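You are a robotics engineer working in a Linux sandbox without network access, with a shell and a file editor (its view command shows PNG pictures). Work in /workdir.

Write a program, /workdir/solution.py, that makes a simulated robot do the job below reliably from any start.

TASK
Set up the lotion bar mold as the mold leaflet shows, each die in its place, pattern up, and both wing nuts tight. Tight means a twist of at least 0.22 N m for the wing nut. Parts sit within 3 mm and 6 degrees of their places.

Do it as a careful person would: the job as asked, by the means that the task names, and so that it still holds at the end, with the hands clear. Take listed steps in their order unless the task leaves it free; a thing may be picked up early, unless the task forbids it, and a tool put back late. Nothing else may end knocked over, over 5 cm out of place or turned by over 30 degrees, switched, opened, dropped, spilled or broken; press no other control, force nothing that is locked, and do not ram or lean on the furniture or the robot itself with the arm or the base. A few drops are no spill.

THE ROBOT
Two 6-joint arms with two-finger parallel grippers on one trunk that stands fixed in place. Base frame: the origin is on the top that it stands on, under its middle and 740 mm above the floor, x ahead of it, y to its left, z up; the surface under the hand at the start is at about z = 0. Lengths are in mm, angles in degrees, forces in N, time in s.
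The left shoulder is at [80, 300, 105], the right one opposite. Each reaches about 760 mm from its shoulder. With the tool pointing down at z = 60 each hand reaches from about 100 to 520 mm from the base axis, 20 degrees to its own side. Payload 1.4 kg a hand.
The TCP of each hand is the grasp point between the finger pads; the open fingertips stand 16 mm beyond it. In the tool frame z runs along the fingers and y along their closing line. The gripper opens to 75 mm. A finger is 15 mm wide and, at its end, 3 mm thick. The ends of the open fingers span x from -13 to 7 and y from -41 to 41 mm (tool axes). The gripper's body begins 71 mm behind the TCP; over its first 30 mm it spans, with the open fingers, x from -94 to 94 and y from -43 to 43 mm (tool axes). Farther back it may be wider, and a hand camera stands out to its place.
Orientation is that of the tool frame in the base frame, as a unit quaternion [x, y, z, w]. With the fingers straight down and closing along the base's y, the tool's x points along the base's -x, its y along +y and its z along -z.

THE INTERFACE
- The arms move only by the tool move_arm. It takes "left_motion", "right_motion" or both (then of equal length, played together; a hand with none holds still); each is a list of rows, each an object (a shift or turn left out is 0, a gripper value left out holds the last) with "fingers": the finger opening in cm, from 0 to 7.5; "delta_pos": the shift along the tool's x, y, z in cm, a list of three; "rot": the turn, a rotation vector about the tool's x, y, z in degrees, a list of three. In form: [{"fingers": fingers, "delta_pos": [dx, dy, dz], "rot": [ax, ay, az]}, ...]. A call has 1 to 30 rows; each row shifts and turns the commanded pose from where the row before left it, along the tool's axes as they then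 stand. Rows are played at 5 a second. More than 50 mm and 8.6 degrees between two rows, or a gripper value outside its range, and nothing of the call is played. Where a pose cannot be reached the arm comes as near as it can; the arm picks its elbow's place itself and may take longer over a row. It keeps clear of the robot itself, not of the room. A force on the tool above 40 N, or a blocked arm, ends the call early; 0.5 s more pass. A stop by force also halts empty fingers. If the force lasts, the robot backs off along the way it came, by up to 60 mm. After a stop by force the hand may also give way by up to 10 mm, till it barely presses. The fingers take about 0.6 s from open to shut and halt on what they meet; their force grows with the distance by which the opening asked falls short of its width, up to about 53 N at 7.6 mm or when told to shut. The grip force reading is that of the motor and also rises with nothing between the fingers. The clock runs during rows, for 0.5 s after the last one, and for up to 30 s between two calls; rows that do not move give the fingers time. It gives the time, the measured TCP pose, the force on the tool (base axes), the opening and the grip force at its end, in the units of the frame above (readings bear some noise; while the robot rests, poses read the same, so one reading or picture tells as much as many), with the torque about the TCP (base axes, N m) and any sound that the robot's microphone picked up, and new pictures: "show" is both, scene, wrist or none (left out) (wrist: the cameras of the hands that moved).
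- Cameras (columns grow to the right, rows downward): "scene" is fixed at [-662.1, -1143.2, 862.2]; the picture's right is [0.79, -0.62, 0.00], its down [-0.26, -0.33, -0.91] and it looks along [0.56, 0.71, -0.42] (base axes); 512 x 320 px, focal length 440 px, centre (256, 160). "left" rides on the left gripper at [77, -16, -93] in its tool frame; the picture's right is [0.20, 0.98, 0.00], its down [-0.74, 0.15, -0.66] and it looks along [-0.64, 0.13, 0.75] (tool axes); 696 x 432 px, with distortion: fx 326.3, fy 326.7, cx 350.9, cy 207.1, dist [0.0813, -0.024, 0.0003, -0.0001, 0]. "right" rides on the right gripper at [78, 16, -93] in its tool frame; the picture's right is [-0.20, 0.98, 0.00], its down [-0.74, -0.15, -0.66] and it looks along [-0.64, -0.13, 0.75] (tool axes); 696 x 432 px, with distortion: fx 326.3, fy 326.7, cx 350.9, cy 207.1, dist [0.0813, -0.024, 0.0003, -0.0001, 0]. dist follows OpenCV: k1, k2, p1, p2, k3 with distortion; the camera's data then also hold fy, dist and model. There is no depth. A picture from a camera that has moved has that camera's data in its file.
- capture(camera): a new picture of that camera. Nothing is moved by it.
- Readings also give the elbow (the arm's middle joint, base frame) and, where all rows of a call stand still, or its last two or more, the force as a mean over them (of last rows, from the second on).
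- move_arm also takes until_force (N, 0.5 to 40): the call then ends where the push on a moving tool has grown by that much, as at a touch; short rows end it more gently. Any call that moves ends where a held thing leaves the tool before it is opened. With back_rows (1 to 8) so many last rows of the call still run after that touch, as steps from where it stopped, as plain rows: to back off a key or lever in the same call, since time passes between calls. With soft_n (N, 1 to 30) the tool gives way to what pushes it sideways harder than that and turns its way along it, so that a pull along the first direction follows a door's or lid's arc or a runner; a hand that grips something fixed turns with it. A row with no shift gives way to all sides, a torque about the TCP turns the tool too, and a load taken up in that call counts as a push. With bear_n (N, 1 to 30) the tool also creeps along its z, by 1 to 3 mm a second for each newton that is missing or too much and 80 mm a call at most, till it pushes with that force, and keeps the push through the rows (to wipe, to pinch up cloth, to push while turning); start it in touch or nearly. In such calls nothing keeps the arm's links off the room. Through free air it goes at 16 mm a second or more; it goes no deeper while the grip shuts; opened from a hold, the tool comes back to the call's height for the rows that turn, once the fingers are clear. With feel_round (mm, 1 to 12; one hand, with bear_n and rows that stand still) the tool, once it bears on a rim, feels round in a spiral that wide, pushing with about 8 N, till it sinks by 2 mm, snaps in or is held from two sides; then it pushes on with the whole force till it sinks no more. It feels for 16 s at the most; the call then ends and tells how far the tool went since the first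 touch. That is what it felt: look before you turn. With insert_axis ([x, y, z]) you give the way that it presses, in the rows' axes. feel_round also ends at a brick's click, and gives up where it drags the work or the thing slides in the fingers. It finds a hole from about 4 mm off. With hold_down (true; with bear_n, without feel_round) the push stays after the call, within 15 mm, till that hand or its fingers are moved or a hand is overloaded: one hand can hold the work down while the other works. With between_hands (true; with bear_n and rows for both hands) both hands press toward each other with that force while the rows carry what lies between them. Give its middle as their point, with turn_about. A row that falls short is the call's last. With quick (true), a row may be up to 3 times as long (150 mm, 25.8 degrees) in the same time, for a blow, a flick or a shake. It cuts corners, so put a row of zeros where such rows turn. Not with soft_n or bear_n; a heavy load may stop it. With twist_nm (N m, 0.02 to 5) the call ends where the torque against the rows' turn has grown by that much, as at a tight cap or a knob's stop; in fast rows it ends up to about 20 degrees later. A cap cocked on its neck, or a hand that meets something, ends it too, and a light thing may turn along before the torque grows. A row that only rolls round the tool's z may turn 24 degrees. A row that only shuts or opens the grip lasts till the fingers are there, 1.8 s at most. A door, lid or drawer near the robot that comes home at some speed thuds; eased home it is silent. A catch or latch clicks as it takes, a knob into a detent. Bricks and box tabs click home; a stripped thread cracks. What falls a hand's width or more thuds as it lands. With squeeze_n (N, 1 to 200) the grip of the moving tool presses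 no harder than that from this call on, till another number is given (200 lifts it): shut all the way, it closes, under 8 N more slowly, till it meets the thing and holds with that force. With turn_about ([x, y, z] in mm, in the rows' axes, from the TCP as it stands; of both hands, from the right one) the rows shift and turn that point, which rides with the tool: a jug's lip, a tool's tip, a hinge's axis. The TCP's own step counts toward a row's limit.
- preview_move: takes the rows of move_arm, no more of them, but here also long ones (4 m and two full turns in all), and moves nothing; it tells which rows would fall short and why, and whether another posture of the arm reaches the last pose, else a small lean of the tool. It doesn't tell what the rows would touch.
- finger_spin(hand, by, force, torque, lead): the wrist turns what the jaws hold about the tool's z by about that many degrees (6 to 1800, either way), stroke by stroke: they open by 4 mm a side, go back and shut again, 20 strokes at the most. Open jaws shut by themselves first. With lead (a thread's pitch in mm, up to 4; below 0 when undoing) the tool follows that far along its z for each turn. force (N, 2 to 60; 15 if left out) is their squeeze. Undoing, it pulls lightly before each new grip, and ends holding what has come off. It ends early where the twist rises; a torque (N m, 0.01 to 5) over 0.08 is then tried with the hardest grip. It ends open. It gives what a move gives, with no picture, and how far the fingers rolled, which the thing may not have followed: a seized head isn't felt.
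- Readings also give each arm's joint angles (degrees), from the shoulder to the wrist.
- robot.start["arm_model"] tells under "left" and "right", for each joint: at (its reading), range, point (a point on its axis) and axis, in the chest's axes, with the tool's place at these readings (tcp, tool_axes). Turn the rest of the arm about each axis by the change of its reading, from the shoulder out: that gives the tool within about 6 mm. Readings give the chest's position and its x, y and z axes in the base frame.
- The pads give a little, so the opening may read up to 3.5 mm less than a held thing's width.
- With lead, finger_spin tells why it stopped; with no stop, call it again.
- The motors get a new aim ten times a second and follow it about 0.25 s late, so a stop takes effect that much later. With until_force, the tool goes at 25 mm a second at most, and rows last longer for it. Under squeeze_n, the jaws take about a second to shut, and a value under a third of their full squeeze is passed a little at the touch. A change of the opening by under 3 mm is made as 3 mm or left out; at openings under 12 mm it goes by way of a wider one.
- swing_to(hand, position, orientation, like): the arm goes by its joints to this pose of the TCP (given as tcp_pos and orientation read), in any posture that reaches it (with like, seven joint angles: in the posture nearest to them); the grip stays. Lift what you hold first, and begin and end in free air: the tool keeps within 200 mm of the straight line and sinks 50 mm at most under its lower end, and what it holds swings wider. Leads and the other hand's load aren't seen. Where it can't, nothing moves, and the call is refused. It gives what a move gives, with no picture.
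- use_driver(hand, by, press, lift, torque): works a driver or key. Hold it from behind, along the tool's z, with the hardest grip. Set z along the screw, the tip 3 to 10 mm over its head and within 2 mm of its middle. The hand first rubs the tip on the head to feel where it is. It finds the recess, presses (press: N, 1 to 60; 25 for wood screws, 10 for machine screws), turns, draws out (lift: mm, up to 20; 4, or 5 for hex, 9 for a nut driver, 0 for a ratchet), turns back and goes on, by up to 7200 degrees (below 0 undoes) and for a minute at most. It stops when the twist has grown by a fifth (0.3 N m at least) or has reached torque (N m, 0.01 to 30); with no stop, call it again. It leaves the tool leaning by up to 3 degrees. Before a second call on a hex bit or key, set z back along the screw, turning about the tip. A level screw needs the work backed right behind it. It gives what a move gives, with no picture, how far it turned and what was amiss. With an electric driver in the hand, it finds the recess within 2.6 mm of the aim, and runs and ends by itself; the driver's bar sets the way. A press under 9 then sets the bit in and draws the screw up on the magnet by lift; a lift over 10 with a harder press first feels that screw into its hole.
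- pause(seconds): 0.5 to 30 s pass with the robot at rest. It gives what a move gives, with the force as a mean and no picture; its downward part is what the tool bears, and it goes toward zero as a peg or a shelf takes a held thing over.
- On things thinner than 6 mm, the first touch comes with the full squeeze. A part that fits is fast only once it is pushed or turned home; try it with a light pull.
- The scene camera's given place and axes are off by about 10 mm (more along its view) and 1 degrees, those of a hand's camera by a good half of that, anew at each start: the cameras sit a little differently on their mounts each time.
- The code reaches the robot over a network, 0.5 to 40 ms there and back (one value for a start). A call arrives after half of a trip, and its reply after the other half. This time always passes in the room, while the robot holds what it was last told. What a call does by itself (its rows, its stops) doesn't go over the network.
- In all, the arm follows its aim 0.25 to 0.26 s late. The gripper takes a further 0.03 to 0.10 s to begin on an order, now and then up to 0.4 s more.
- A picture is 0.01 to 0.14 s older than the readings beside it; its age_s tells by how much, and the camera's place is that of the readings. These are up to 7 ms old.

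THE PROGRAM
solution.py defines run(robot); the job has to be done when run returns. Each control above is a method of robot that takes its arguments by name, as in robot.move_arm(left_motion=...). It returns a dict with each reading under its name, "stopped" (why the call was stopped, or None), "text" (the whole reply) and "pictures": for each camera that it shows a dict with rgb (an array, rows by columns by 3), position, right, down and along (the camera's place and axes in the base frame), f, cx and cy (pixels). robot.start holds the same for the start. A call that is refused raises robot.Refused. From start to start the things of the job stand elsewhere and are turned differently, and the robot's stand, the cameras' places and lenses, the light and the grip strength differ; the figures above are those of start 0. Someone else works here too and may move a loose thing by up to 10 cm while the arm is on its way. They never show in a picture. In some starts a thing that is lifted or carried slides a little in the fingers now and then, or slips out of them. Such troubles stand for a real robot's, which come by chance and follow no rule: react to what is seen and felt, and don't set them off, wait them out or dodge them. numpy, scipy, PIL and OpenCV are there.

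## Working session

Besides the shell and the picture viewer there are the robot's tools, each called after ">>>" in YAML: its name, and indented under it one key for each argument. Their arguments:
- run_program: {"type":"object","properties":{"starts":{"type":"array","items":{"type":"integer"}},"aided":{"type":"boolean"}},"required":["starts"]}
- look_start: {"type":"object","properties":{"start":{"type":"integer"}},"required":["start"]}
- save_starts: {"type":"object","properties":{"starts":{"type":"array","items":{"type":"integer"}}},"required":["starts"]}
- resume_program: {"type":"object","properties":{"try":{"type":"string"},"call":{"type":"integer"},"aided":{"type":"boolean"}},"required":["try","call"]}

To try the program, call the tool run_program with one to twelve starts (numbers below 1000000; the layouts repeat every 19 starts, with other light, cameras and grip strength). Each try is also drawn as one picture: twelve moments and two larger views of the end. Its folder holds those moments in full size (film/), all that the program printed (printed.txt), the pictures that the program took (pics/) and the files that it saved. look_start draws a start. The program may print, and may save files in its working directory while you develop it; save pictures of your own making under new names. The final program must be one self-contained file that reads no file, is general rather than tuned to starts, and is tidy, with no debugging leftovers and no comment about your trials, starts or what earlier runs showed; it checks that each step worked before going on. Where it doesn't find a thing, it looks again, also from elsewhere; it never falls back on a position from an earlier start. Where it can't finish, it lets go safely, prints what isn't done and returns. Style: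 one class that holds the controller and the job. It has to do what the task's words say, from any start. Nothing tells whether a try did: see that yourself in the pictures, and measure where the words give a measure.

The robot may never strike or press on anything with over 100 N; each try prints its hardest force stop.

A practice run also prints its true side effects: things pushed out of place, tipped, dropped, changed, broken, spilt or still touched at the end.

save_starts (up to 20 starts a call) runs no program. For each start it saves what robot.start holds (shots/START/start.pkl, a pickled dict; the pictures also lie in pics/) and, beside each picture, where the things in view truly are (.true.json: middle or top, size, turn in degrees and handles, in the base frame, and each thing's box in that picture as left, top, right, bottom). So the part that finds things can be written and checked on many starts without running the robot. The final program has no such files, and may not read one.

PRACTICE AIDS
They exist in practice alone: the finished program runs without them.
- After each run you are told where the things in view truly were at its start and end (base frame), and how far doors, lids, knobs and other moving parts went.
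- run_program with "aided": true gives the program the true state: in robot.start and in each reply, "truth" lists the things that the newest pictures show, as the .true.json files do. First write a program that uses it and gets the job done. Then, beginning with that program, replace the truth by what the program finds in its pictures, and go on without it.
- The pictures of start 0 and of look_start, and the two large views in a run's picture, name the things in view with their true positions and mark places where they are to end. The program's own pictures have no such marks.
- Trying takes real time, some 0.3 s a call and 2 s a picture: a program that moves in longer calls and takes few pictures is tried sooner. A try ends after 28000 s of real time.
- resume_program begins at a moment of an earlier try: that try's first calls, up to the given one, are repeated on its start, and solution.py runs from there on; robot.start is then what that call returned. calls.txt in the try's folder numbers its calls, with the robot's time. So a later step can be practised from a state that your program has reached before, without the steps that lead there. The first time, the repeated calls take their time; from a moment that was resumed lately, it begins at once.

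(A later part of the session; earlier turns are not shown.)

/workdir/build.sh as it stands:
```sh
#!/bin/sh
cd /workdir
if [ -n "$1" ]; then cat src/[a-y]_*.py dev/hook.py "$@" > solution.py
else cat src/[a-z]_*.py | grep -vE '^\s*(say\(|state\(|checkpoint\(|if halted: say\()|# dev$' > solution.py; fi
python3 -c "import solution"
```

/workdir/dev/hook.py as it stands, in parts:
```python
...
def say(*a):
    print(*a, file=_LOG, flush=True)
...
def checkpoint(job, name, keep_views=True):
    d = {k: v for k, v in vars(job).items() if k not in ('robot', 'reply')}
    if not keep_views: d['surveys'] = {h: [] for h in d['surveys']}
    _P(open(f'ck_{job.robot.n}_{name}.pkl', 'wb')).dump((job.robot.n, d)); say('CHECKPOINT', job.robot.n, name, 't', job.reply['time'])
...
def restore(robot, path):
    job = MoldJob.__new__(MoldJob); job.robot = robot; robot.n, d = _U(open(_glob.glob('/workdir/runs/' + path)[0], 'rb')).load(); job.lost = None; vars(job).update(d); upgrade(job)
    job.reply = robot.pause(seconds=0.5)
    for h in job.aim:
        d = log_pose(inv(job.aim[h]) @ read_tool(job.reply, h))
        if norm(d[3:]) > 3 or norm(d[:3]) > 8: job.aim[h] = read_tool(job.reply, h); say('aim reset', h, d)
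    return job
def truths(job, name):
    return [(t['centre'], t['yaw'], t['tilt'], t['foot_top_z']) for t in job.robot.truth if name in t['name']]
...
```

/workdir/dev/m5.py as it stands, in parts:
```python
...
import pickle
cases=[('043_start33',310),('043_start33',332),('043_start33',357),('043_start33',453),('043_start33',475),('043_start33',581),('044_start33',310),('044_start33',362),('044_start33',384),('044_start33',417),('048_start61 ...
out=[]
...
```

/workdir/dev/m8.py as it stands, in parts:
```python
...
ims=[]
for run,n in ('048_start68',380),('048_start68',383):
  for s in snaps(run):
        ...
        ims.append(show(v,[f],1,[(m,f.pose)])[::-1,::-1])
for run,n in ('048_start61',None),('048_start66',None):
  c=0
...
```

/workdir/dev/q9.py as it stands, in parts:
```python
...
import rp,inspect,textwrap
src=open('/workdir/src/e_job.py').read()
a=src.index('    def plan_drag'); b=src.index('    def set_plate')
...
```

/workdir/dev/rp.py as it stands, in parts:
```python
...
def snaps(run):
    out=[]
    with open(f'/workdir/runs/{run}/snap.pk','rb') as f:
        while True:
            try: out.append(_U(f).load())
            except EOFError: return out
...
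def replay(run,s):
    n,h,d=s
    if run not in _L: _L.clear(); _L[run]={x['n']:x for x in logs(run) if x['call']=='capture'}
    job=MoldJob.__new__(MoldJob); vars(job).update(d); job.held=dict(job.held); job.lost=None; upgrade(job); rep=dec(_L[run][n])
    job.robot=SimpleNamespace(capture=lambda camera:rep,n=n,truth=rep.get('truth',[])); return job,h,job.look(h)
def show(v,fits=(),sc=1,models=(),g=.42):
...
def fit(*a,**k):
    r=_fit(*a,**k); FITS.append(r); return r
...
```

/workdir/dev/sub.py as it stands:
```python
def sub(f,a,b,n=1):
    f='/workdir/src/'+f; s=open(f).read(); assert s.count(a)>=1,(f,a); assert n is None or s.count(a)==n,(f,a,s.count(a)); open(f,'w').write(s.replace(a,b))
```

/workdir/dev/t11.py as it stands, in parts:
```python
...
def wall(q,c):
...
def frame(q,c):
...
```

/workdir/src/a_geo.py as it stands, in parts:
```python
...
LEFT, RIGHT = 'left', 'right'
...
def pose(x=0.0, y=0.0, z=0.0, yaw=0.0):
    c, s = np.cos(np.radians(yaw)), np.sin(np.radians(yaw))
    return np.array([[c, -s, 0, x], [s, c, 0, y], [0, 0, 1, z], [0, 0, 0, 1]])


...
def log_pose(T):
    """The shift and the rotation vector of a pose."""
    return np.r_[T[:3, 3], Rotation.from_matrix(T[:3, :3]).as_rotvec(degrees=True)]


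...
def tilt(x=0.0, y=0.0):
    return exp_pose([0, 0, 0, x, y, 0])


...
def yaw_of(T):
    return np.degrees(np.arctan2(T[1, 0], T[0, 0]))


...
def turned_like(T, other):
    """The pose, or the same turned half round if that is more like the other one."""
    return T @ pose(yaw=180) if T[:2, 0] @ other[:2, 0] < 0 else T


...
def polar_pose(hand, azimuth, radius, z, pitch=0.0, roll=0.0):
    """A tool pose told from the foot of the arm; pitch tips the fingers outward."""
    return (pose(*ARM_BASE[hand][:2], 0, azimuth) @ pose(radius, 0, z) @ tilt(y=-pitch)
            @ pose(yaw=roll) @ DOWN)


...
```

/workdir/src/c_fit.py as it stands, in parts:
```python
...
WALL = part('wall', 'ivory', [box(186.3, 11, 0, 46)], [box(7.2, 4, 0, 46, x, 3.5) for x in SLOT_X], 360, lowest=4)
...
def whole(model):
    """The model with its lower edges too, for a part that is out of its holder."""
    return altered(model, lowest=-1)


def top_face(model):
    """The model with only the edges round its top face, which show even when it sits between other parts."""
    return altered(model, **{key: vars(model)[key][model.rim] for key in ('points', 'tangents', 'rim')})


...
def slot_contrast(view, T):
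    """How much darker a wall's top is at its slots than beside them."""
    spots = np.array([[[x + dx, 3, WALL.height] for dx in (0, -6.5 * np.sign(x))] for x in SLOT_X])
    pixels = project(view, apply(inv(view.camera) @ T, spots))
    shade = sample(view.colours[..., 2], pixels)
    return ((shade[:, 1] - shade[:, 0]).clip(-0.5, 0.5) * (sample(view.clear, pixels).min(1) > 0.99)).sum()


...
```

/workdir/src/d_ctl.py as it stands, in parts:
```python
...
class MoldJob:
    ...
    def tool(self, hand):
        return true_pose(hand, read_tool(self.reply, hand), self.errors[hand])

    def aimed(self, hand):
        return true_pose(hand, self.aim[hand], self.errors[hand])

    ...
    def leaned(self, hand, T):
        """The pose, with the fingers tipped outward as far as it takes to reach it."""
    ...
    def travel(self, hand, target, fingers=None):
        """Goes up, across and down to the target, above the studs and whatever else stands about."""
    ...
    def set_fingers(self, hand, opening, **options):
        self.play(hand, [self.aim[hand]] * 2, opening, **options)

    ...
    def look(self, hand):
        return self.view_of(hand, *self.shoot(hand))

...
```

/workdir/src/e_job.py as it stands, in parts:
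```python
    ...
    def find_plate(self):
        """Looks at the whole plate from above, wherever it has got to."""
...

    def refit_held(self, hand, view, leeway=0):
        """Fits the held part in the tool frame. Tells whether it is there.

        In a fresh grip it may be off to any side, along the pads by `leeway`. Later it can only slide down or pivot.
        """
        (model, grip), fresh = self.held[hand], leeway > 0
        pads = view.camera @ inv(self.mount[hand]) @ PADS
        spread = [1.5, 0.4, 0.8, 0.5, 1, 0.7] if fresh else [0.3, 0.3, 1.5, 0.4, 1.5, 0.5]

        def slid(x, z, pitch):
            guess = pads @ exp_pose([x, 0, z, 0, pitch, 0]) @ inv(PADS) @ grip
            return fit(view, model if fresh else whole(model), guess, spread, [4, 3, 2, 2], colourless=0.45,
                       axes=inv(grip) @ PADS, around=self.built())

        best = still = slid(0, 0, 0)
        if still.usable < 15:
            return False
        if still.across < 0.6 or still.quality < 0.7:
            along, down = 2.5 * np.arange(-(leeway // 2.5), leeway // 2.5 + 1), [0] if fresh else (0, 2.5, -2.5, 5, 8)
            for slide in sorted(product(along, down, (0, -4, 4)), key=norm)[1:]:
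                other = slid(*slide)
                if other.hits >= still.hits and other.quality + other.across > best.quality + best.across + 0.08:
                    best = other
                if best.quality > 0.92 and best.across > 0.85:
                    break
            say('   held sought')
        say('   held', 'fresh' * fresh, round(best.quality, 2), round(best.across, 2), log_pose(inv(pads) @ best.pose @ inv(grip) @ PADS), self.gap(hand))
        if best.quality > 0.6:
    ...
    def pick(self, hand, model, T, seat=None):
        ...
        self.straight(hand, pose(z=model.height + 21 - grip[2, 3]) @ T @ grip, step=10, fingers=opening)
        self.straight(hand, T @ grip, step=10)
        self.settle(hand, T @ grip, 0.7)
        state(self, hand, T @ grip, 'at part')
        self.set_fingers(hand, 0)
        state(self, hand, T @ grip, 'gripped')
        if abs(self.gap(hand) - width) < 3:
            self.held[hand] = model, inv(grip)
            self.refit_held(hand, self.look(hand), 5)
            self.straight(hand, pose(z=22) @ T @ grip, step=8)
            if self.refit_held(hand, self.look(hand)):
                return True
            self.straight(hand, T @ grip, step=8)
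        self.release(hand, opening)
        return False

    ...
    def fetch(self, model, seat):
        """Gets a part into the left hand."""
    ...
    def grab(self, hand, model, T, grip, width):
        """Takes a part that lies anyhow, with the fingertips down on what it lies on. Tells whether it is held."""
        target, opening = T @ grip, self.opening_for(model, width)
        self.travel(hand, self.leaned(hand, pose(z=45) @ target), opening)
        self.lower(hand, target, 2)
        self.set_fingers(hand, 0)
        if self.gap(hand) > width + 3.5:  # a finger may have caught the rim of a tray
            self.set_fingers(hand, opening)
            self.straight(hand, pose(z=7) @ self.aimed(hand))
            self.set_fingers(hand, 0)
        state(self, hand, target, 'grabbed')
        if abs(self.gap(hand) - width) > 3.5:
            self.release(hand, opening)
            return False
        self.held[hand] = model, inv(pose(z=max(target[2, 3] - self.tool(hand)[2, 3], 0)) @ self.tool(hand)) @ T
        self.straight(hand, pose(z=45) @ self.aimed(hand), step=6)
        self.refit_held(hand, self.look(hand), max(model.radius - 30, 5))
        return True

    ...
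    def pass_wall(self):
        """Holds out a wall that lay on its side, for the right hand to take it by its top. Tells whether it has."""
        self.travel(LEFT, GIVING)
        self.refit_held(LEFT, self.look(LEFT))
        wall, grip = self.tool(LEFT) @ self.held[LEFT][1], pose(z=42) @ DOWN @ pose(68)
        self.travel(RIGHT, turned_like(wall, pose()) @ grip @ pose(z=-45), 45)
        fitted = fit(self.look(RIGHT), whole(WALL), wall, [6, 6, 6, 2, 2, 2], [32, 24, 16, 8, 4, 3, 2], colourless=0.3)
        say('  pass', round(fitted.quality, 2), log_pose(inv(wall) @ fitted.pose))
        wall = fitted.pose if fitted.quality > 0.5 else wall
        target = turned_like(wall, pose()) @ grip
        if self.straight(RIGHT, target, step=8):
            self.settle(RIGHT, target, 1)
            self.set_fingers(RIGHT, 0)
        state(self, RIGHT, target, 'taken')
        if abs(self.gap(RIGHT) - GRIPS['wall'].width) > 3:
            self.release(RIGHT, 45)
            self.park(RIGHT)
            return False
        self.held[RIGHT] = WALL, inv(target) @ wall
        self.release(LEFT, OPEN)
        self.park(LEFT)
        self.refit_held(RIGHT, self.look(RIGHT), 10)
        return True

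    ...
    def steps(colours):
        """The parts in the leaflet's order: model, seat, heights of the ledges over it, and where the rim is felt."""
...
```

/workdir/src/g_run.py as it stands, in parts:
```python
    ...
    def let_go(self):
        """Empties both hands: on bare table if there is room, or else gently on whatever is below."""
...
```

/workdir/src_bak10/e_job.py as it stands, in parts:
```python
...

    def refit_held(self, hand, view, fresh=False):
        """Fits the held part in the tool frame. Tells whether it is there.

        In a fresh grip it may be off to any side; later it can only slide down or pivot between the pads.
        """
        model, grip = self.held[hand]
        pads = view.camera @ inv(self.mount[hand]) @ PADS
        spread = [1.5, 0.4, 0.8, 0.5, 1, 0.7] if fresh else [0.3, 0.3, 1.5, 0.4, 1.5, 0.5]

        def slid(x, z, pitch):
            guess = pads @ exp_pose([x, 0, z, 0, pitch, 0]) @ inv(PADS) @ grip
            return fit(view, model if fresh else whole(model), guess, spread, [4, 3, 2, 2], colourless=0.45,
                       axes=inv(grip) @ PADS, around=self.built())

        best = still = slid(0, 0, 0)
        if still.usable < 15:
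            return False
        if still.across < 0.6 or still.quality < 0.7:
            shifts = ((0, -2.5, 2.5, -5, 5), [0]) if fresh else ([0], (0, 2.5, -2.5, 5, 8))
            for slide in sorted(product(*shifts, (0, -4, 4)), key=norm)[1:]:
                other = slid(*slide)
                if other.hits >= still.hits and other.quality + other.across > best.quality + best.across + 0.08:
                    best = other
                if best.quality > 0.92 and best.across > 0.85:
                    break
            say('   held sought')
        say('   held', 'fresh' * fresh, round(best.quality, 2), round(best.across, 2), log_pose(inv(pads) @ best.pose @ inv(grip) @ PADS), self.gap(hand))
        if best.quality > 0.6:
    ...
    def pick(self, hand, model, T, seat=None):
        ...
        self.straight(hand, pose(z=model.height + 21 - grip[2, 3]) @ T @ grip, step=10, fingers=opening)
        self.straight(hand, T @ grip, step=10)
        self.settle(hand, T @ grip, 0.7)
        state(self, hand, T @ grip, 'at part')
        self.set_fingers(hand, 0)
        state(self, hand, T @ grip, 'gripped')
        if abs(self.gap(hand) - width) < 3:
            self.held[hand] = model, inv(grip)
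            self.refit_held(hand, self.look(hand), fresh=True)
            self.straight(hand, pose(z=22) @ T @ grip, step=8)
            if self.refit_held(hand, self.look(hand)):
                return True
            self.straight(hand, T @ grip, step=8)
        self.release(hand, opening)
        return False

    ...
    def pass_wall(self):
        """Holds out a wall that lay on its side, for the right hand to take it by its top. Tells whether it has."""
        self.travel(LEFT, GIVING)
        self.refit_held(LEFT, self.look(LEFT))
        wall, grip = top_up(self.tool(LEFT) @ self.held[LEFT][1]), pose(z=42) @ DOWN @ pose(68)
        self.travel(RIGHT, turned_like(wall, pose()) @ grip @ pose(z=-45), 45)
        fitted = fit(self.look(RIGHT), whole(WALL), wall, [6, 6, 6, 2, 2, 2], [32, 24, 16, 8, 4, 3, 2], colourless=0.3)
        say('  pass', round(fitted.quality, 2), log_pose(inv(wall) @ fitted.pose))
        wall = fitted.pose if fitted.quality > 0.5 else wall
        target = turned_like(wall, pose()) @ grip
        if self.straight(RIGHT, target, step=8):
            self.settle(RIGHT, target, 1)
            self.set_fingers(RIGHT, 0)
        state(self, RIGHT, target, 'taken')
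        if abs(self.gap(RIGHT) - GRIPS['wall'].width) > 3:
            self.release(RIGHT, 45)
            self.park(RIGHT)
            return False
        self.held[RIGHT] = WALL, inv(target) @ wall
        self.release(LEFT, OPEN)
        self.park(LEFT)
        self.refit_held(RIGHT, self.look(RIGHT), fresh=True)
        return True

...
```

View /workdir/g.png

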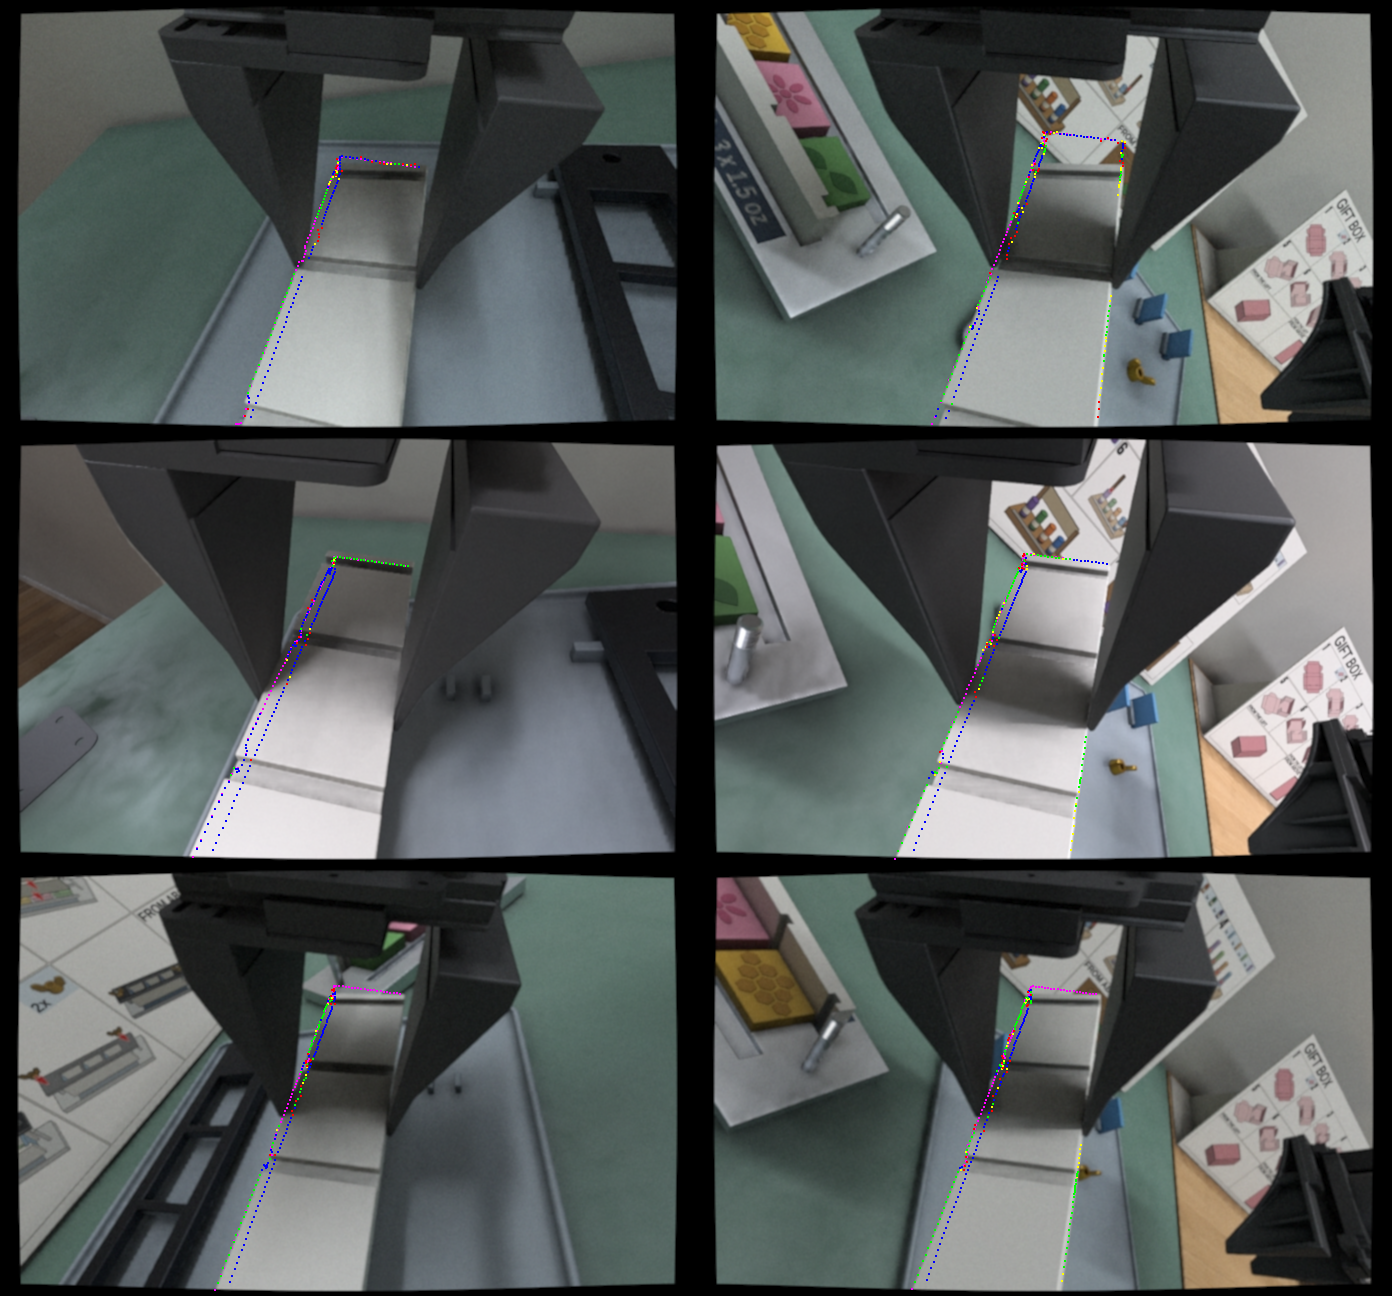

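```bash
cd /workdir/dev && python3 - <<'E'
from sub import sub
sub('e_job.py','''    def refit_held(self, hand, view, leeway=0):
        """Fits the held part in the tool frame. Tells whether it is there.

        In a fresh grip it may be off to any side, along the pads by `leeway`. Later it can only slide down or pivot.
        """
        (model, grip), fresh = self.held[hand], leeway > 0
''','''    def refit_held(self, hand, view, fresh=False):
        """Fits the held part in the tool frame. Tells whether it is there.

        In a fresh grip it may be off to any side; later it can only slide down or pivot between the pads.
        """
        model, grip = self.held[hand]
''')
sub('e_job.py','''            along, down = 2.5 * np.arange(-(leeway // 2.5), leeway // 2.5 + 1), [0] if fresh else (0, 2.5, -2.5, 5, 8)
            for slide in sorted(product(along, down, (0, -4, 4)), key=norm)[1:]:''','''            shifts = ((0, -2.5, 2.5, -5, 5), [0]) if fresh else ([0], (0, 2.5, -2.5, 5, 8))
            for slide in sorted(product(*shifts, (0, -4, 4)), key=norm)[1:]:''')
sub('e_job.py','''self.refit_held(hand, self.look(hand), 5)''','''self.refit_held(hand, self.look(hand), fresh=True)''')
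sub('e_job.py','''self.refit_held(hand, self.look(hand), max(model.radius - 30, 5))''','''self.refit_held(hand, self.look(hand), fresh=True)''')
sub('e_job.py','''self.refit_held(RIGHT, self.look(RIGHT), 10)''','''self.refit_held(RIGHT, self.look(RIGHT), fresh=True)''')
E
cat > m9.py <<'E'
from rp import *
ims=[]
for run in '048_start68','048_start61','048_start66','043_start33','044_start33':
  S=snaps(run)
  for k,s in enumerate(S):
    hl=s[2]['held']['left']
    if s[1]=='right' and hl and hl[0] is WALL and abs(hl[1][1,2])>.9:
        job,h,v=replay(run,s); wall=job.tool(LEFT)@hl[1]
        if wall[2,2]<0: wall=wall@pose(z=46)@tilt(y=180)
        for turn in 0,180:
            fs=[fit(v,whole(WALL),wall@pose(dx,yaw=turn),[6,6,6,2,2,2],[32,24,16,8,4,3,2],colourless=.3) for dx in range(-45,46,15)]
            print(run,s[0],turn,[(round(log_pose(inv(wall)@f.pose)[0]),round(float(f.quality),2),int(f.hits)) for f in fs])
            f=max(fs,key=lambda f:f.quality)
            if turn==0 or f.quality>best.quality: best=f
        print('    ',log_pose(inv(wall)@turned_like(best.pose,wall)))
        ims.append(cv2.resize(show(v,[best],1,[(WALL,best.pose)])[::-1,::-1],None,fx=.75,fy=.75,interpolation=cv2.INTER_AREA))
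ims+=[0*ims[0]]*(-len(ims)%3)
cv2.imwrite('/workdir/g.png',np.vstack([np.hstack(ims[k:k+3]) for k in range(0,len(ims),3)])[...,::-1])
E
python3 m9.py
```

```text
048_start68 385 0 [(-34, 0.76, 233), (-28, 0.82, 314), (-25, 0.75, 461), (-23, 0.72, 299), (-21, 0.69, 220), (-17, 0.7, 229), (-9, 0.77, 474)]
048_start68 385 180 [(-48, 0.7, 235), (-34, 0.73, 230), (-25, 0.72, 297), (-22, 0.69, 233), (-20, 0.66, 211), (-18, 0.69, 218), (-14, 0.65, 203)]
     [-28.06   1.24  -2.91  -7.48  -0.8   -0.94]
048_start61 403 0 [(-13, 0.57, 216), (-33, 0.52, 184), (-2, 0.62, 235), (0, 0.64, 242), (10, 0.59, 224), (6, 0.62, 236), (-9, 0.52, 130)]
048_start61 403 180 [(-66, 0.5, 140), (-45, 0.52, 168), (-3, 0.55, 209), (-1, 0.58, 220), (-1, 0.58, 221), (0, 0.56, 215), (-16, 0.64, 136)]
     [-16.04   3.75  51.25 -19.98   3.49   2.48]
048_start61 472 0 [(-59, 0.76, 337), (-19, 0.63, 386), (-2, 0.79, 484), (-1, 0.76, 434), (0, 0.75, 434), (0, 0.75, 440), (18, 0.76, 415)]
048_start61 472 180 [(-61, 0.72, 214), (-28, 0.62, 232), (-23, 0.6, 237), (-20, 0.59, 241), (-12, 0.64, 193), (-1, 0.75, 279), (17, 0.7, 250)]
     [-2.31  4.3   0.57 -1.72  5.59 -1.19]
048_start66 402 0 [(-9, 0.6, 372), (-5, 0.3, 111), (-4, 0.32, 120), (-4, 0.31, 117), (-4, 0.35, 132), (-1, 0.63, 386), (4, 0.41, 177)]
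048_start66 402 180 [(-73, 0.26, 75), (-22, 0.28, 108), (-10, 0.28, 108), (-7, 0.28, 106), (-7, 0.28, 108), (6, 0.55, 237), (5, 0.74, 450)]
     [ 5.07  2.52 -0.08 -5.39 -5.99  0.27]
043_start33 377 0 [(-65, 0.74, 324), (-24, 0.61, 364), (0, 0.87, 413), (1, 0.75, 331), (-1, 0.8, 453), (17, 0.77, 407), (17, 0.75, 405)]
043_start33 377 180 [(-65, 0.68, 196), (-19, 0.63, 262), (1, 0.69, 271), (-1, 0.74, 270), (1, 0.69, 252), (16, 0.69, 243), (17, 0.66, 166)]
     [-0.21  3.16 -3.25 -0.78  0.8  -0.89]
043_start33 525 0 [(-24, 0.59, 211), (-23, 0.64, 238), (-14, 0.65, 241), (4, 0.7, 264), (4, 0.71, 268), (4, 0.66, 248), (57, 0.5, 150)]
043_start33 525 180 [(-33, 0.57, 199), (-21, 0.59, 196), (-16, 0.61, 225), (6, 0.78, 287), (4, 0.76, 283), (5, 0.75, 281), (26, 0.54, 204)]
     [ 5.62 -6.27 -4.51 -9.36 -1.47  3.93]
043_start33 602 0 [(-32, 0.62, 148), (-17, 0.71, 253), (1, 0.78, 293), (1, 0.78, 294), (16, 0.65, 269), (26, 0.64, 385), (64, 0.64, 187)]
043_start33 602 180 [(-25, 0.72, 380), (-17, 0.75, 411), (2, 0.8, 480), (2, 0.84, 495), (15, 0.67, 410), (24, 0.59, 356), (69, 0.7, 304)]
     [ 2.14 -7.52 -3.33 -0.45 -1.41 -1.44]
044_start33 436 0 [(-30, 0.76, 269), (-22, 0.78, 284), (-2, 0.92, 265), (-2, 0.92, 264), (4, 0.72, 237), (15, 0.61, 188), (54, 0.73, 223)]
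044_start33 436 180 [(-35, 0.8, 418), (-22, 0.83, 456), (-2, 0.82, 252), (0, 0.77, 237), (10, 0.62, 206), (11, 0.62, 206), (58, 0.74, 328)]
     [-1.73 -5.42 -3.17  0.77 -0.27 -2.01]
```

View /workdir/g.png

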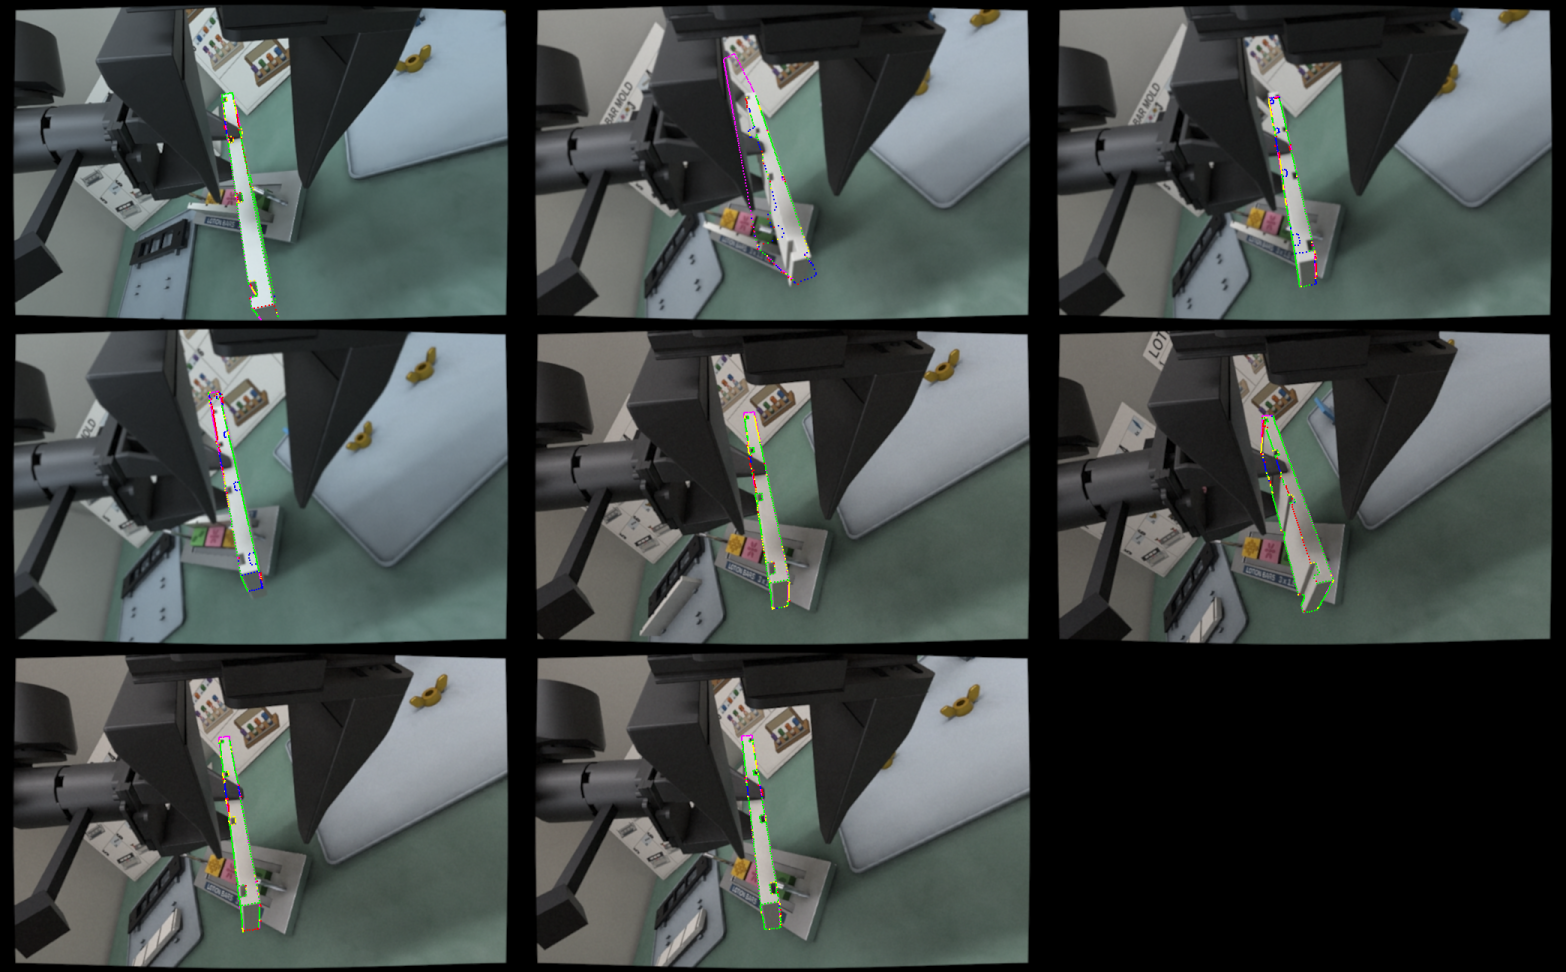

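```bash
cd /workdir/dev && cat > m9.py <<'E'
from rp import *
ims=[]
for run in '048_start68','048_start61','048_start66','043_start33','044_start33':
  S=snaps(run)
  for k,s in enumerate(S):
    hl=s[2]['held']['left']
    if s[1]=='right' and hl and hl[0] is WALL and abs(hl[1][1,2])>.9:
        job,h,v=replay(run,s); wall=job.tool(LEFT)@hl[1]
        if wall[2,2]<0: wall=wall@pose(z=46)@tilt(y=180)
        key=lambda f:f.quality+.15*slot_contrast(v,f.pose)
        for turn in 0,180:
            fs=[fit(v,top_face(WALL),wall@pose(dx,yaw=turn),[4,6,2,.7,.7,1.5],[32,24,16,8,4,3,2],colourless=.3) for dx in range(-50,51,10)]
            print(run,s[0],turn,*[f'{log_pose(inv(wall)@f.pose)[0]:.0f}:{f.quality:.2f}/{slot_contrast(v,f.pose):.1f}' for f in fs])
            f=max(fs,key=key)
            if turn==0 or key(f)>key(best): best=f
        print('    ',log_pose(inv(wall)@turned_like(best.pose,wall)))
        ims.append(cv2.resize(show(v,[best],1,[(WALL,best.pose)])[::-1,::-1],None,fx=.75,fy=.75,interpolation=cv2.INTER_AREA))
ims+=[0*ims[0]]*(-len(ims)%3)
cv2.imwrite('/workdir/g.png',np.vstack([np.hstack(ims[k:k+3]) for k in range(0,len(ims),3)])[...,::-1])
E
python3 m9.py
```

```text
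048_start68 385 0 -41:0.71/1.0 -37:0.75/1.0 -30:0.77/2.0 -29:0.71/2.0 -24:0.73/0.1 -19:0.66/-1.0 10:0.60/0.1 20:0.68/-1.0 33:0.70/-0.3 40:0.68/0.6 52:0.62/0.1
048_start68 385 180 -41:0.65/0.8 -36:0.70/0.6 -36:0.69/0.5 -27:0.68/0.5 -24:0.63/0.5 -17:0.68/-0.1 6:0.63/-0.4 19:0.61/-0.1 33:0.66/0.2 40:0.68/1.1 48:0.64/0.1
     [-30.28   7.08  -0.96  -0.13   0.48  -0.9 ]
048_start61 403 0 -58:0.57/1.5 -57:0.61/1.5 -29:0.58/0.3 -19:0.59/-0.5 -9:0.63/-1.3 -2:0.80/2.0 11:0.65/-0.2 20:0.65/-0.4 30:0.71/0.6 42:0.67/-0.6 53:0.79/1.0
048_start61 403 180 -62:0.48/-0.2 -40:0.53/0.0 -30:0.54/0.0 -18:0.56/-0.2 -7:0.60/-0.1 -6:0.60/-0.1 8:0.62/-0.3 20:0.61/0.2 30:0.62/0.2 40:0.61/0.1 50:0.64/0.1
     [-1.87  2.87 -1.84 -0.01  0.6   2.7 ]
048_start61 472 0 -64:0.61/-0.0 -38:0.64/0.1 -22:0.67/-0.3 -18:0.72/-0.1 -13:0.73/-0.0 0:0.77/-0.1 9:0.75/-0.1 19:0.73/-0.5 31:0.72/0.1 42:0.72/0.5 50:0.67/0.1
048_start61 472 180 -55:0.72/1.5 -54:0.62/1.5 -22:0.67/-0.6 -16:0.71/0.0 -14:0.69/0.0 7:0.78/-0.7 8:0.78/-0.7 19:0.74/-0.5 27:0.71/0.4 41:0.69/0.2 50:0.74/-0.9
     [-55.26   6.34  -0.18  -0.1    0.64  -0.96]
048_start66 402 0 -36:0.37/0.5 -24:0.65/-0.1 -22:0.18/-0.5 -17:0.17/0.4 -11:0.19/0.5 3:0.19/-0.1 13:0.68/-0.4 17:0.25/-0.7 29:0.29/0.5 38:0.21/0.6 50:0.25/0.9
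048_start66 402 180 -48:0.61/-0.1 -37:0.68/0.2 -20:0.69/-0.5 -15:0.17/1.2 -14:0.18/1.2 -6:0.14/-0.1 9:0.23/-0.6 17:0.22/-0.4 29:0.26/0.0 38:0.24/1.0 49:0.25/-0.3
     [-36.53   6.28  -3.36   0.02  -0.14   0.04]
043_start33 377 0 -62:0.71/0.0 -56:0.72/1.5 -26:0.69/-0.1 -20:0.73/-0.2 -11:0.79/-1.2 -1:0.94/2.0 11:0.78/-0.5 20:0.77/-0.4 28:0.77/0.0 41:0.75/0.5 54:0.83/1.0
043_start33 377 180 -50:0.65/-0.2 -21:0.71/-0.8 -18:0.74/-0.6 -18:0.75/-0.5 -6:0.76/-0.1 -6:0.76/-0.1 11:0.75/-0.2 23:0.71/0.3 31:0.72/0.6 40:0.69/0.2 50:0.68/0.0
     [-1.17  3.82 -2.36 -0.11  1.13 -0.9 ]
043_start33 525 0 -54:0.66/0.1 -37:0.62/0.2 -34:0.60/0.3 -26:0.57/0.7 -10:0.66/-0.3 -9:0.64/-0.3 10:0.61/-0.0 18:0.62/0.2 23:0.57/0.5 24:0.57/0.6 37:0.47/0.5
043_start33 525 180 -50:0.72/1.0 -43:0.71/-0.5 -28:0.64/0.2 -21:0.65/-0.2 -13:0.64/-0.4 -1:0.70/-0.9 10:0.63/-0.4 19:0.61/0.5 27:0.59/0.9 31:0.50/0.5 37:0.46/0.6
     [-50.09  -4.05  -0.84  -0.05   0.15   4.14]
043_start33 602 0 -50:0.62/0.0 -40:0.63/0.1 -32:0.67/0.5 -21:0.70/0.3 -11:0.71/-0.5 6:0.69/-0.2 15:0.71/0.0 16:0.70/0.0 16:0.69/0.0 27:0.63/-0.1 62:0.57/-0.2
043_start33 602 180 -50:0.74/0.5 -41:0.68/0.5 -31:0.69/0.1 -19:0.71/-0.5 -11:0.72/-0.5 1:0.80/0.5 10:0.77/-1.0 20:0.68/-0.1 35:0.63/0.5 57:0.73/1.5 69:0.60/-0.1
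     [56.9  -8.28 -3.8   0.15 -0.7  -1.53]
044_start33 436 0 -51:0.26/0.0 -39:0.72/0.5 -30:0.74/0.1 -20:0.74/-0.5 -10:0.78/-0.6 0:0.82/1.5 14:0.70/-0.5 15:0.70/-0.4 18:0.71/-0.1 17:0.69/-0.2 60:0.63/-0.8
044_start33 436 180 -49:0.72/0.5 -42:0.72/0.3 -31:0.75/0.2 -20:0.74/-0.5 -12:0.75/-0.1 1:0.75/-0.5 9:0.74/0.5 12:0.75/0.4 20:0.69/-0.2 58:0.62/-0.5 62:0.64/0.5
     [ 0.16 -6.08 -2.66  0.07  0.53 -1.99]
```

View /workdir/g.png

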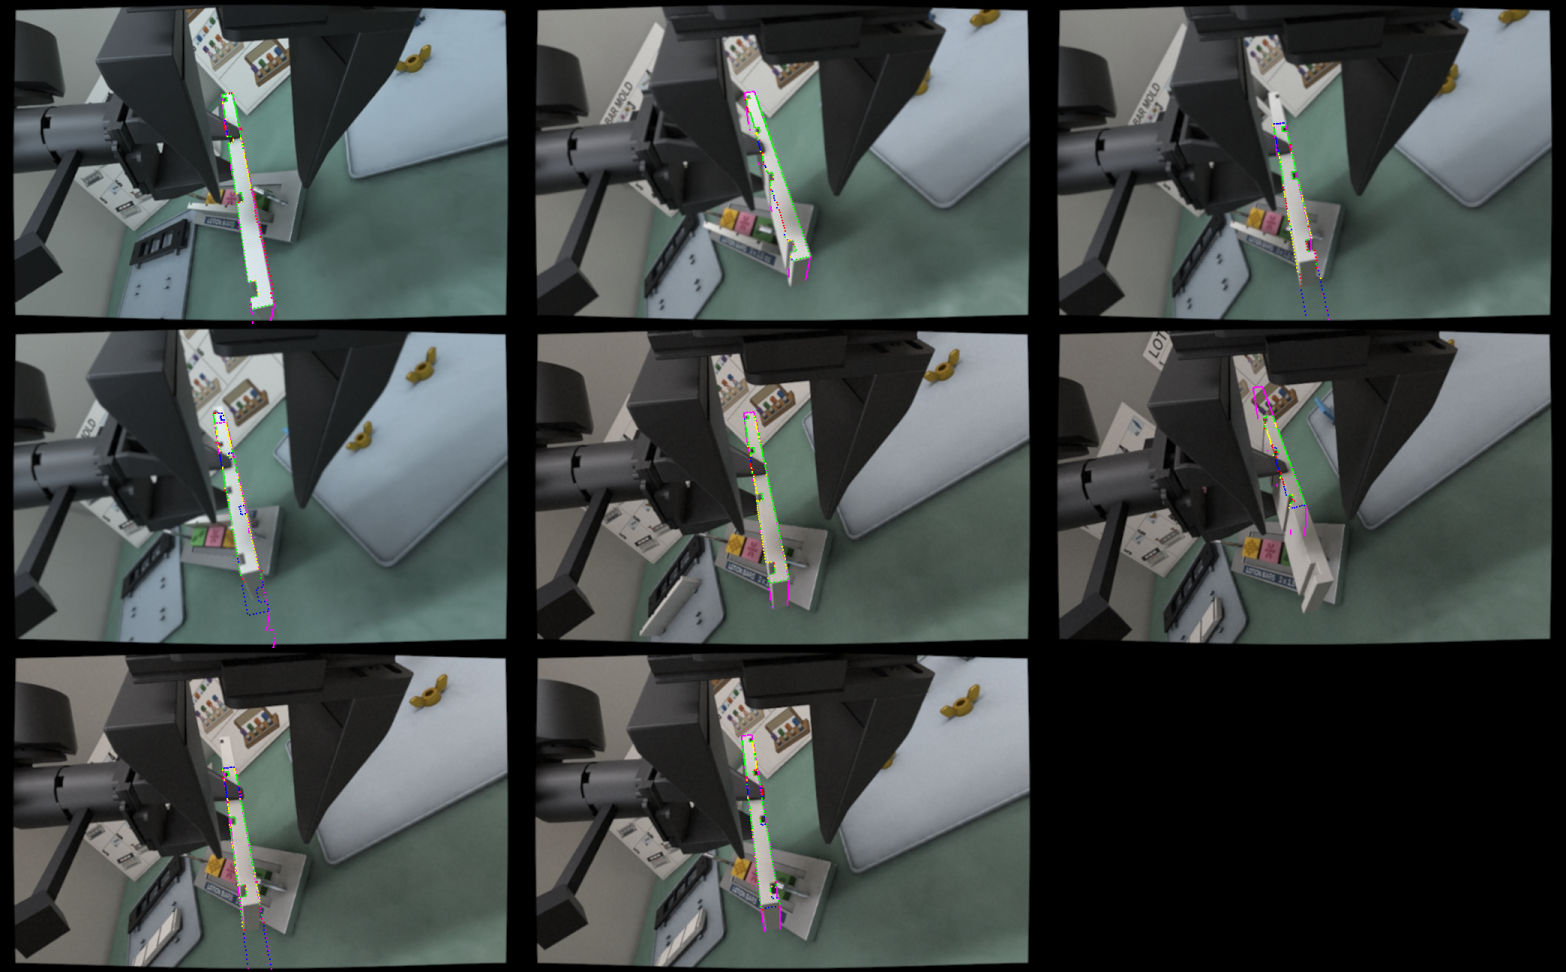

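```bash
cd /workdir/dev && cat > m9.py <<'E'
from rp import *
ims=[]
turns=iter([0,0,180,180,0,180,180,0])
for run in '048_start68','048_start61','048_start66','043_start33','044_start33':
  S=snaps(run)
  for k,s in enumerate(S):
    hl=s[2]['held']['left']
    if s[1]=='right' and hl and hl[0] is WALL and abs(hl[1][1,2])>.9:
        job,h,v=replay(run,s); wall=job.tool(LEFT)@hl[1]
        if wall[2,2]<0: wall=wall@pose(z=46)@tilt(y=180)
        wall=wall@pose(yaw=next(turns))
        for sp in [6,6,6,2,2,2],[6,6,1,1,.1,1],[10,6,.5,.5,.1,1]:
            f=fit(v,whole(WALL),wall,sp,[32,24,16,8,4,3,2],colourless=.3)
            print(run,s[0],f'{f.quality:.2f} {slot_contrast(v,f.pose):.1f}',log_pose(inv(wall)@f.pose))
            if sp[2]==1: best=f
        ims.append(cv2.resize(show(v,[best],1,[(WALL,best.pose)])[::-1,::-1],None,fx=.75,fy=.75,interpolation=cv2.INTER_AREA))
ims+=[0*ims[0]]*(-len(ims)%3)
cv2.imwrite('/workdir/g.png',np.vstack([np.hstack(ims[k:k+3]) for k in range(0,len(ims),3)])[...,::-1])
E
python3 m9.py
```

```text
048_start68 385 0.72 -0.0 [-23.17   2.03   0.18  -6.25   4.88  -0.73]
048_start68 385 0.75 -1.0 [-22.31   6.18  -1.49  -1.06   0.02  -1.02]
048_start68 385 0.73 -1.0 [-22.68   6.22  -0.5   -1.03   0.02  -1.01]
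048_start61 403 0.64 -0.6 [  0.04   2.29 -13.02   2.09   2.11   2.35]
048_start61 403 0.69 1.5 [-1.46  3.38 -1.23  0.5   0.04  2.74]
048_start61 403 0.67 1.5 [-1.83  3.43 -0.22  0.31  0.03  2.74]
048_start61 472 0.59 -0.5 [19.91 -4.85  3.93  1.83 -0.2  -0.96]
048_start61 472 0.58 -0.4 [14.88 -4.63  0.32  1.65 -0.   -1.03]
048_start61 472 0.60 -0.6 [20.49 -4.87  0.1   1.34 -0.   -0.94]
048_start66 402 0.28 -0.3 [ 7.22 -5.37 -1.86 -8.21  0.85  0.1 ]
048_start66 402 0.33 -0.1 [ 2.11 -5.31  0.1  -3.27  0.   -0.04]
048_start66 402 0.56 0.2 [ 9.97 -6.4  -0.53  0.14 -0.01  0.1 ]
043_start33 377 0.75 0.5 [ 1.19  3.1  -3.7  -0.73 -2.64 -0.84]
043_start33 377 0.84 0.5 [-0.32  3.19 -0.46 -1.    0.02 -0.89]
043_start33 377 0.83 0.5 [-0.43  3.24 -0.15 -0.94  0.02 -0.88]
043_start33 525 0.78 1.6 [-5.62  6.27 -4.51  9.36  1.47  3.93]
043_start33 525 0.72 0.2 [-5.3   6.34 -1.04  8.39  0.07  4.26]
043_start33 525 0.43 0.5 [-5.7   4.75  0.89  5.25 -0.01  3.64]
043_start33 602 0.84 2.0 [-2.14  7.52 -3.33  0.45  1.41 -1.44]
043_start33 602 0.83 0.5 [-1.42  7.47  0.11  0.3  -0.01 -1.41]
043_start33 602 0.83 0.5 [-1.4   7.46  0.06  0.29 -0.01 -1.41]
044_start33 436 0.92 2.0 [-1.6  -5.43 -3.07  0.77 -0.33 -2.01]
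044_start33 436 0.91 1.5 [-1.57 -5.53 -2.22  0.68 -0.03 -1.99]
044_start33 436 0.88 1.5 [-0.98 -5.71 -0.58  0.56 -0.   -1.94]
```

```bash
cd /workdir/dev && python3 - <<'E'
from sub import sub
sub('e_job.py','''        self.refit_held(LEFT, self.look(LEFT))
        wall, grip =''','''        wall, grip =''')
sub('e_job.py','''        fitted = fit(self.look(RIGHT), whole(WALL), wall, [6, 6, 6, 2, 2, 2], [32, 24, 16, 8, 4, 3, 2], colourless=0.3)
''','''        fitted = fit(self.look(RIGHT), whole(WALL), wall, [6, 6, 2, 1.5, 0.15, 1.5], [32, 24, 16, 8, 4, 3, 2],
                     colourless=0.3)
''')
E
cat > x6.py <<'E'
@guarded
def run(robot):
    job=restore(robot,'041_start33/ck_293_got3.pkl')
    model,seat=job.steps(('yellow','pink','green'))[3][:2]
    home=job.aimed(LEFT)
    for where in ('table',25),('table',-25),('tray',60,0),('tray',70,12),('table',25),('tray',40,-25),('table',-25):
        try:
            if where[0]=='tray': job.travel(LEFT,job.leaned(LEFT,pose(z=where[1])@home@tilt(x=where[2])))
            elif where[0]=='table': job.travel(LEFT,polar_pose(LEFT,-70,280,90,8,30)@tilt(x=where[1]))
            lost=job.tool(LEFT)@job.held[LEFT][1]
            job.held[LEFT]=None; job.set_fingers(LEFT,75); robot.pause(seconds=1); job.lost=lost
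            job.look(LEFT); say('DROPPED',where,robot.n,yaw_of(lost),truths(job,'side wall')); checkpoint(job,'drop',False)
            for k in range(2):
                try: job.find_plate(); job.fetch(model,seat); say('FETCHED',robot.n,truths(job,'side wall')); break
                except RuntimeError as e:
                    say('TROUBLE',robot.n,e); job.let_go()
                    if k==1: raise
        except RuntimeError as e:
            say('ERROR',robot.n,e); return
E
cd .. && ./build.sh dev/x6.py
```

```text
(no output)
```

>>> resume_program:
  try: "041_start33"
  call: 293
  aided: true

```text
start 33: the program ran to its end; ended at 474 s after 80 calls; force stops 0; side effects: none; picture: runs/049_start33/film.png
truly, at the start (base frame, mm): mold plate middle [319.0, 139.0, 43.0], turned -145.0 degrees; honeycomb die middle [279.0, -142.0, 12.0], turned -91.0 degrees; flower die middle [278.0, -230.0, 12.0], turned -91.0 degrees; leaf die middle [280.0, -54.0, 12.0], turned -91.0 degrees; grooved side wall middle [230.0, 424.0, 28.0], turned -73.0 degrees; grooved side wall middle [297.0, 444.0, 28.0], turned -73.0 degrees; divider middle [439.0, -110.0, 25.0], turned -91.0 degrees; divider middle [439.0, -176.0, 25.0], turned -91.0 degrees; divider middle [438.0, -242.0, 25.0], turned -91.0 degrees; clamp frame middle [383.0, 469.0, 19.0], turned -73.0 degrees; wing nut middle [354.0, -92.0, 16.0], turned -91.0 degrees; wing nut middle [353.0, -192.0, 16.0], turned -91.0 degrees; mold die tray middle [359.0, -142.0, 7.0], turned -91.0 degrees; mold wall tray middle [311.0, 448.0, 8.0], turned -73.0 degrees; mold leaflet middle [605.0, 450.0, 133.0], turned -89.0 degrees; stick leaflet middle [637.0, -70.0, 133.0], turned -90.0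 degrees
truly, at the end (base frame, mm): mold plate middle [291.0, 158.0, 43.0], turned -127.0 degrees; honeycomb die middle [325.0, 203.0, 24.0], turned 52.0 degrees; flower die middle [290.0, 157.0, 24.0], turned 52.0 degrees; leaf die middle [256.0, 113.0, 24.0], turned 52.0 degrees; grooved side wall middle [201.0, 22.0, 14.0], turned 139.0 degrees; grooved side wall middle [233.0, 358.0, 18.0], turned -96.0 degrees; divider middle [440.0, -44.0, 25.0], turned -91.0 degrees; divider middle [439.0, -110.0, 25.0], turned -91.0 degrees; divider middle [439.0, -176.0, 25.0], turned -91.0 degrees; divider middle [438.0, -242.0, 25.0], turned -91.0 degrees; clamp frame middle [383.0, 469.0, 19.0], turned -73.0 degrees; wing nut middle [354.0, -92.0, 16.0], turned -91.0 degrees; wing nut middle [353.0, -192.0, 16.0], turned -91.0 degrees; mold wall tray middle [311.0, 448.0, 8.0], turned -73.0 degrees; mold die tray middle [359.0, -142.0, 7.0], turned -91.0 degrees; mold leaflet middle [605.0, 450.0, 133.0], turned -89.0 degrees
```

```bash
cd /workdir && grep -v "spot\|held \|plate \|footprint" runs/049_start33/dev.txt | cut -c1-250
```

```text
DROPPED ('table', 25) 300 140.17136780818367 [([164.0, -7.0, 29.0], 137.0, 5, [0.0, 58.0]), ([297.0, 444.0, 28.0], -73.0, 0, [5.0, 51.0])]
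CHECKPOINT 300 drop t 382.6
at part n 315 pos [142.93  29.91  45.57] lag [-0.16  0.37  0.43  0.01  0.25 -0.03] F [-0.5  2.1  0.1] M [0. 0. 0.] gap 35.8 0.0 
gripped n 316 pos [143.13  29.31  45.57] lag [-0.71  0.05  0.43  0.01  0.25 -0.03] F [-1.5  2.   0.3] M [-0.02  0.03 -0.01] gap 10.4 50.4 
FETCHED 319 [([165.0, -8.0, 48.0], 138.0, 4, [20.0, 77.0]), ([297.0, 444.0, 28.0], -73.0, 0, [5.0, 51.0])]
DROPPED ('table', -25) 325 138.7622917663616 [([201.0, 22.0, 14.0], 139.0, 90, [0.0, 28.0]), ([297.0, 444.0, 28.0], -73.0, 0, [5.0, 51.0])]
CHECKPOINT 325 drop t 407.3
   locate [np.float64(0.1), np.float64(0.8), np.float64(0.78), np.float64(0.71), np.float64(0.63)]
   slots [0.61 0.56 1.23 0.   1.1  0.82]
STRAY 336 left [213.79  29.12  13.06] [-0.12  0.99  0.01] [([201.0, 22.0, 14.0], 139.0, 90, [0.0, 28.0])]
TROUBLE 336 the wall lies where no hand can grip it
at part n 347 pos [321.32 403.86  51.37] lag [-0.03  0.24 -0.37  0.07  0.06  0.08] F [ 0.5 -0.7 -1. ] M [ 0.02 -0.03 -0.03] gap 35.8 0.0 
gripped n 348 pos [321.42 403.75  51.77] lag [ 0.1   0.18 -0.77  0.07  0.06  0.08] F [ 0.   0.6 -0.2] M [-0.05 -0.03  0.  ] gap 10.3 50.2 
FETCHED 351 [([201.0, 22.0, 14.0], 139.0, 90, [0.0, 28.0]), ([297.0, 445.0, 47.0], -73.0, 1, [24.0, 71.0])]
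DROPPED ('tray', 60, 0) 357 -72.98647631930179 [([201.0, 22.0, 14.0], 139.0, 90, [0.0, 28.0]), ([230.0, 424.0, 28.0], -73.0, 0, [5.0, 51.0])]
CHECKPOINT 357 drop t 452.4
at part n 367 pos [255.38 383.48  50.82] lag [ 0.5   0.13  0.18  0.09  0.06 -0.03] F [0.5 2.3 0.3] M [-0.01 -0.03 -0.01] gap 36.0 0.1 
gripped n 368 pos [255.69 382.96  50.92] lag [ 1.08 -0.02  0.08  0.16  0.15 -0.02] F [0.7 0.1 0.4] M [-0.04 -0.02  0.  ] gap 10.4 50.0 
FETCHED 371 [([201.0, 22.0, 14.0], 139.0, 90, [0.0, 28.0]), ([231.0, 425.0, 48.0], -73.0, 1, [25.0, 71.0])]
ERROR 373 the wall has slipped out of the left hand
```

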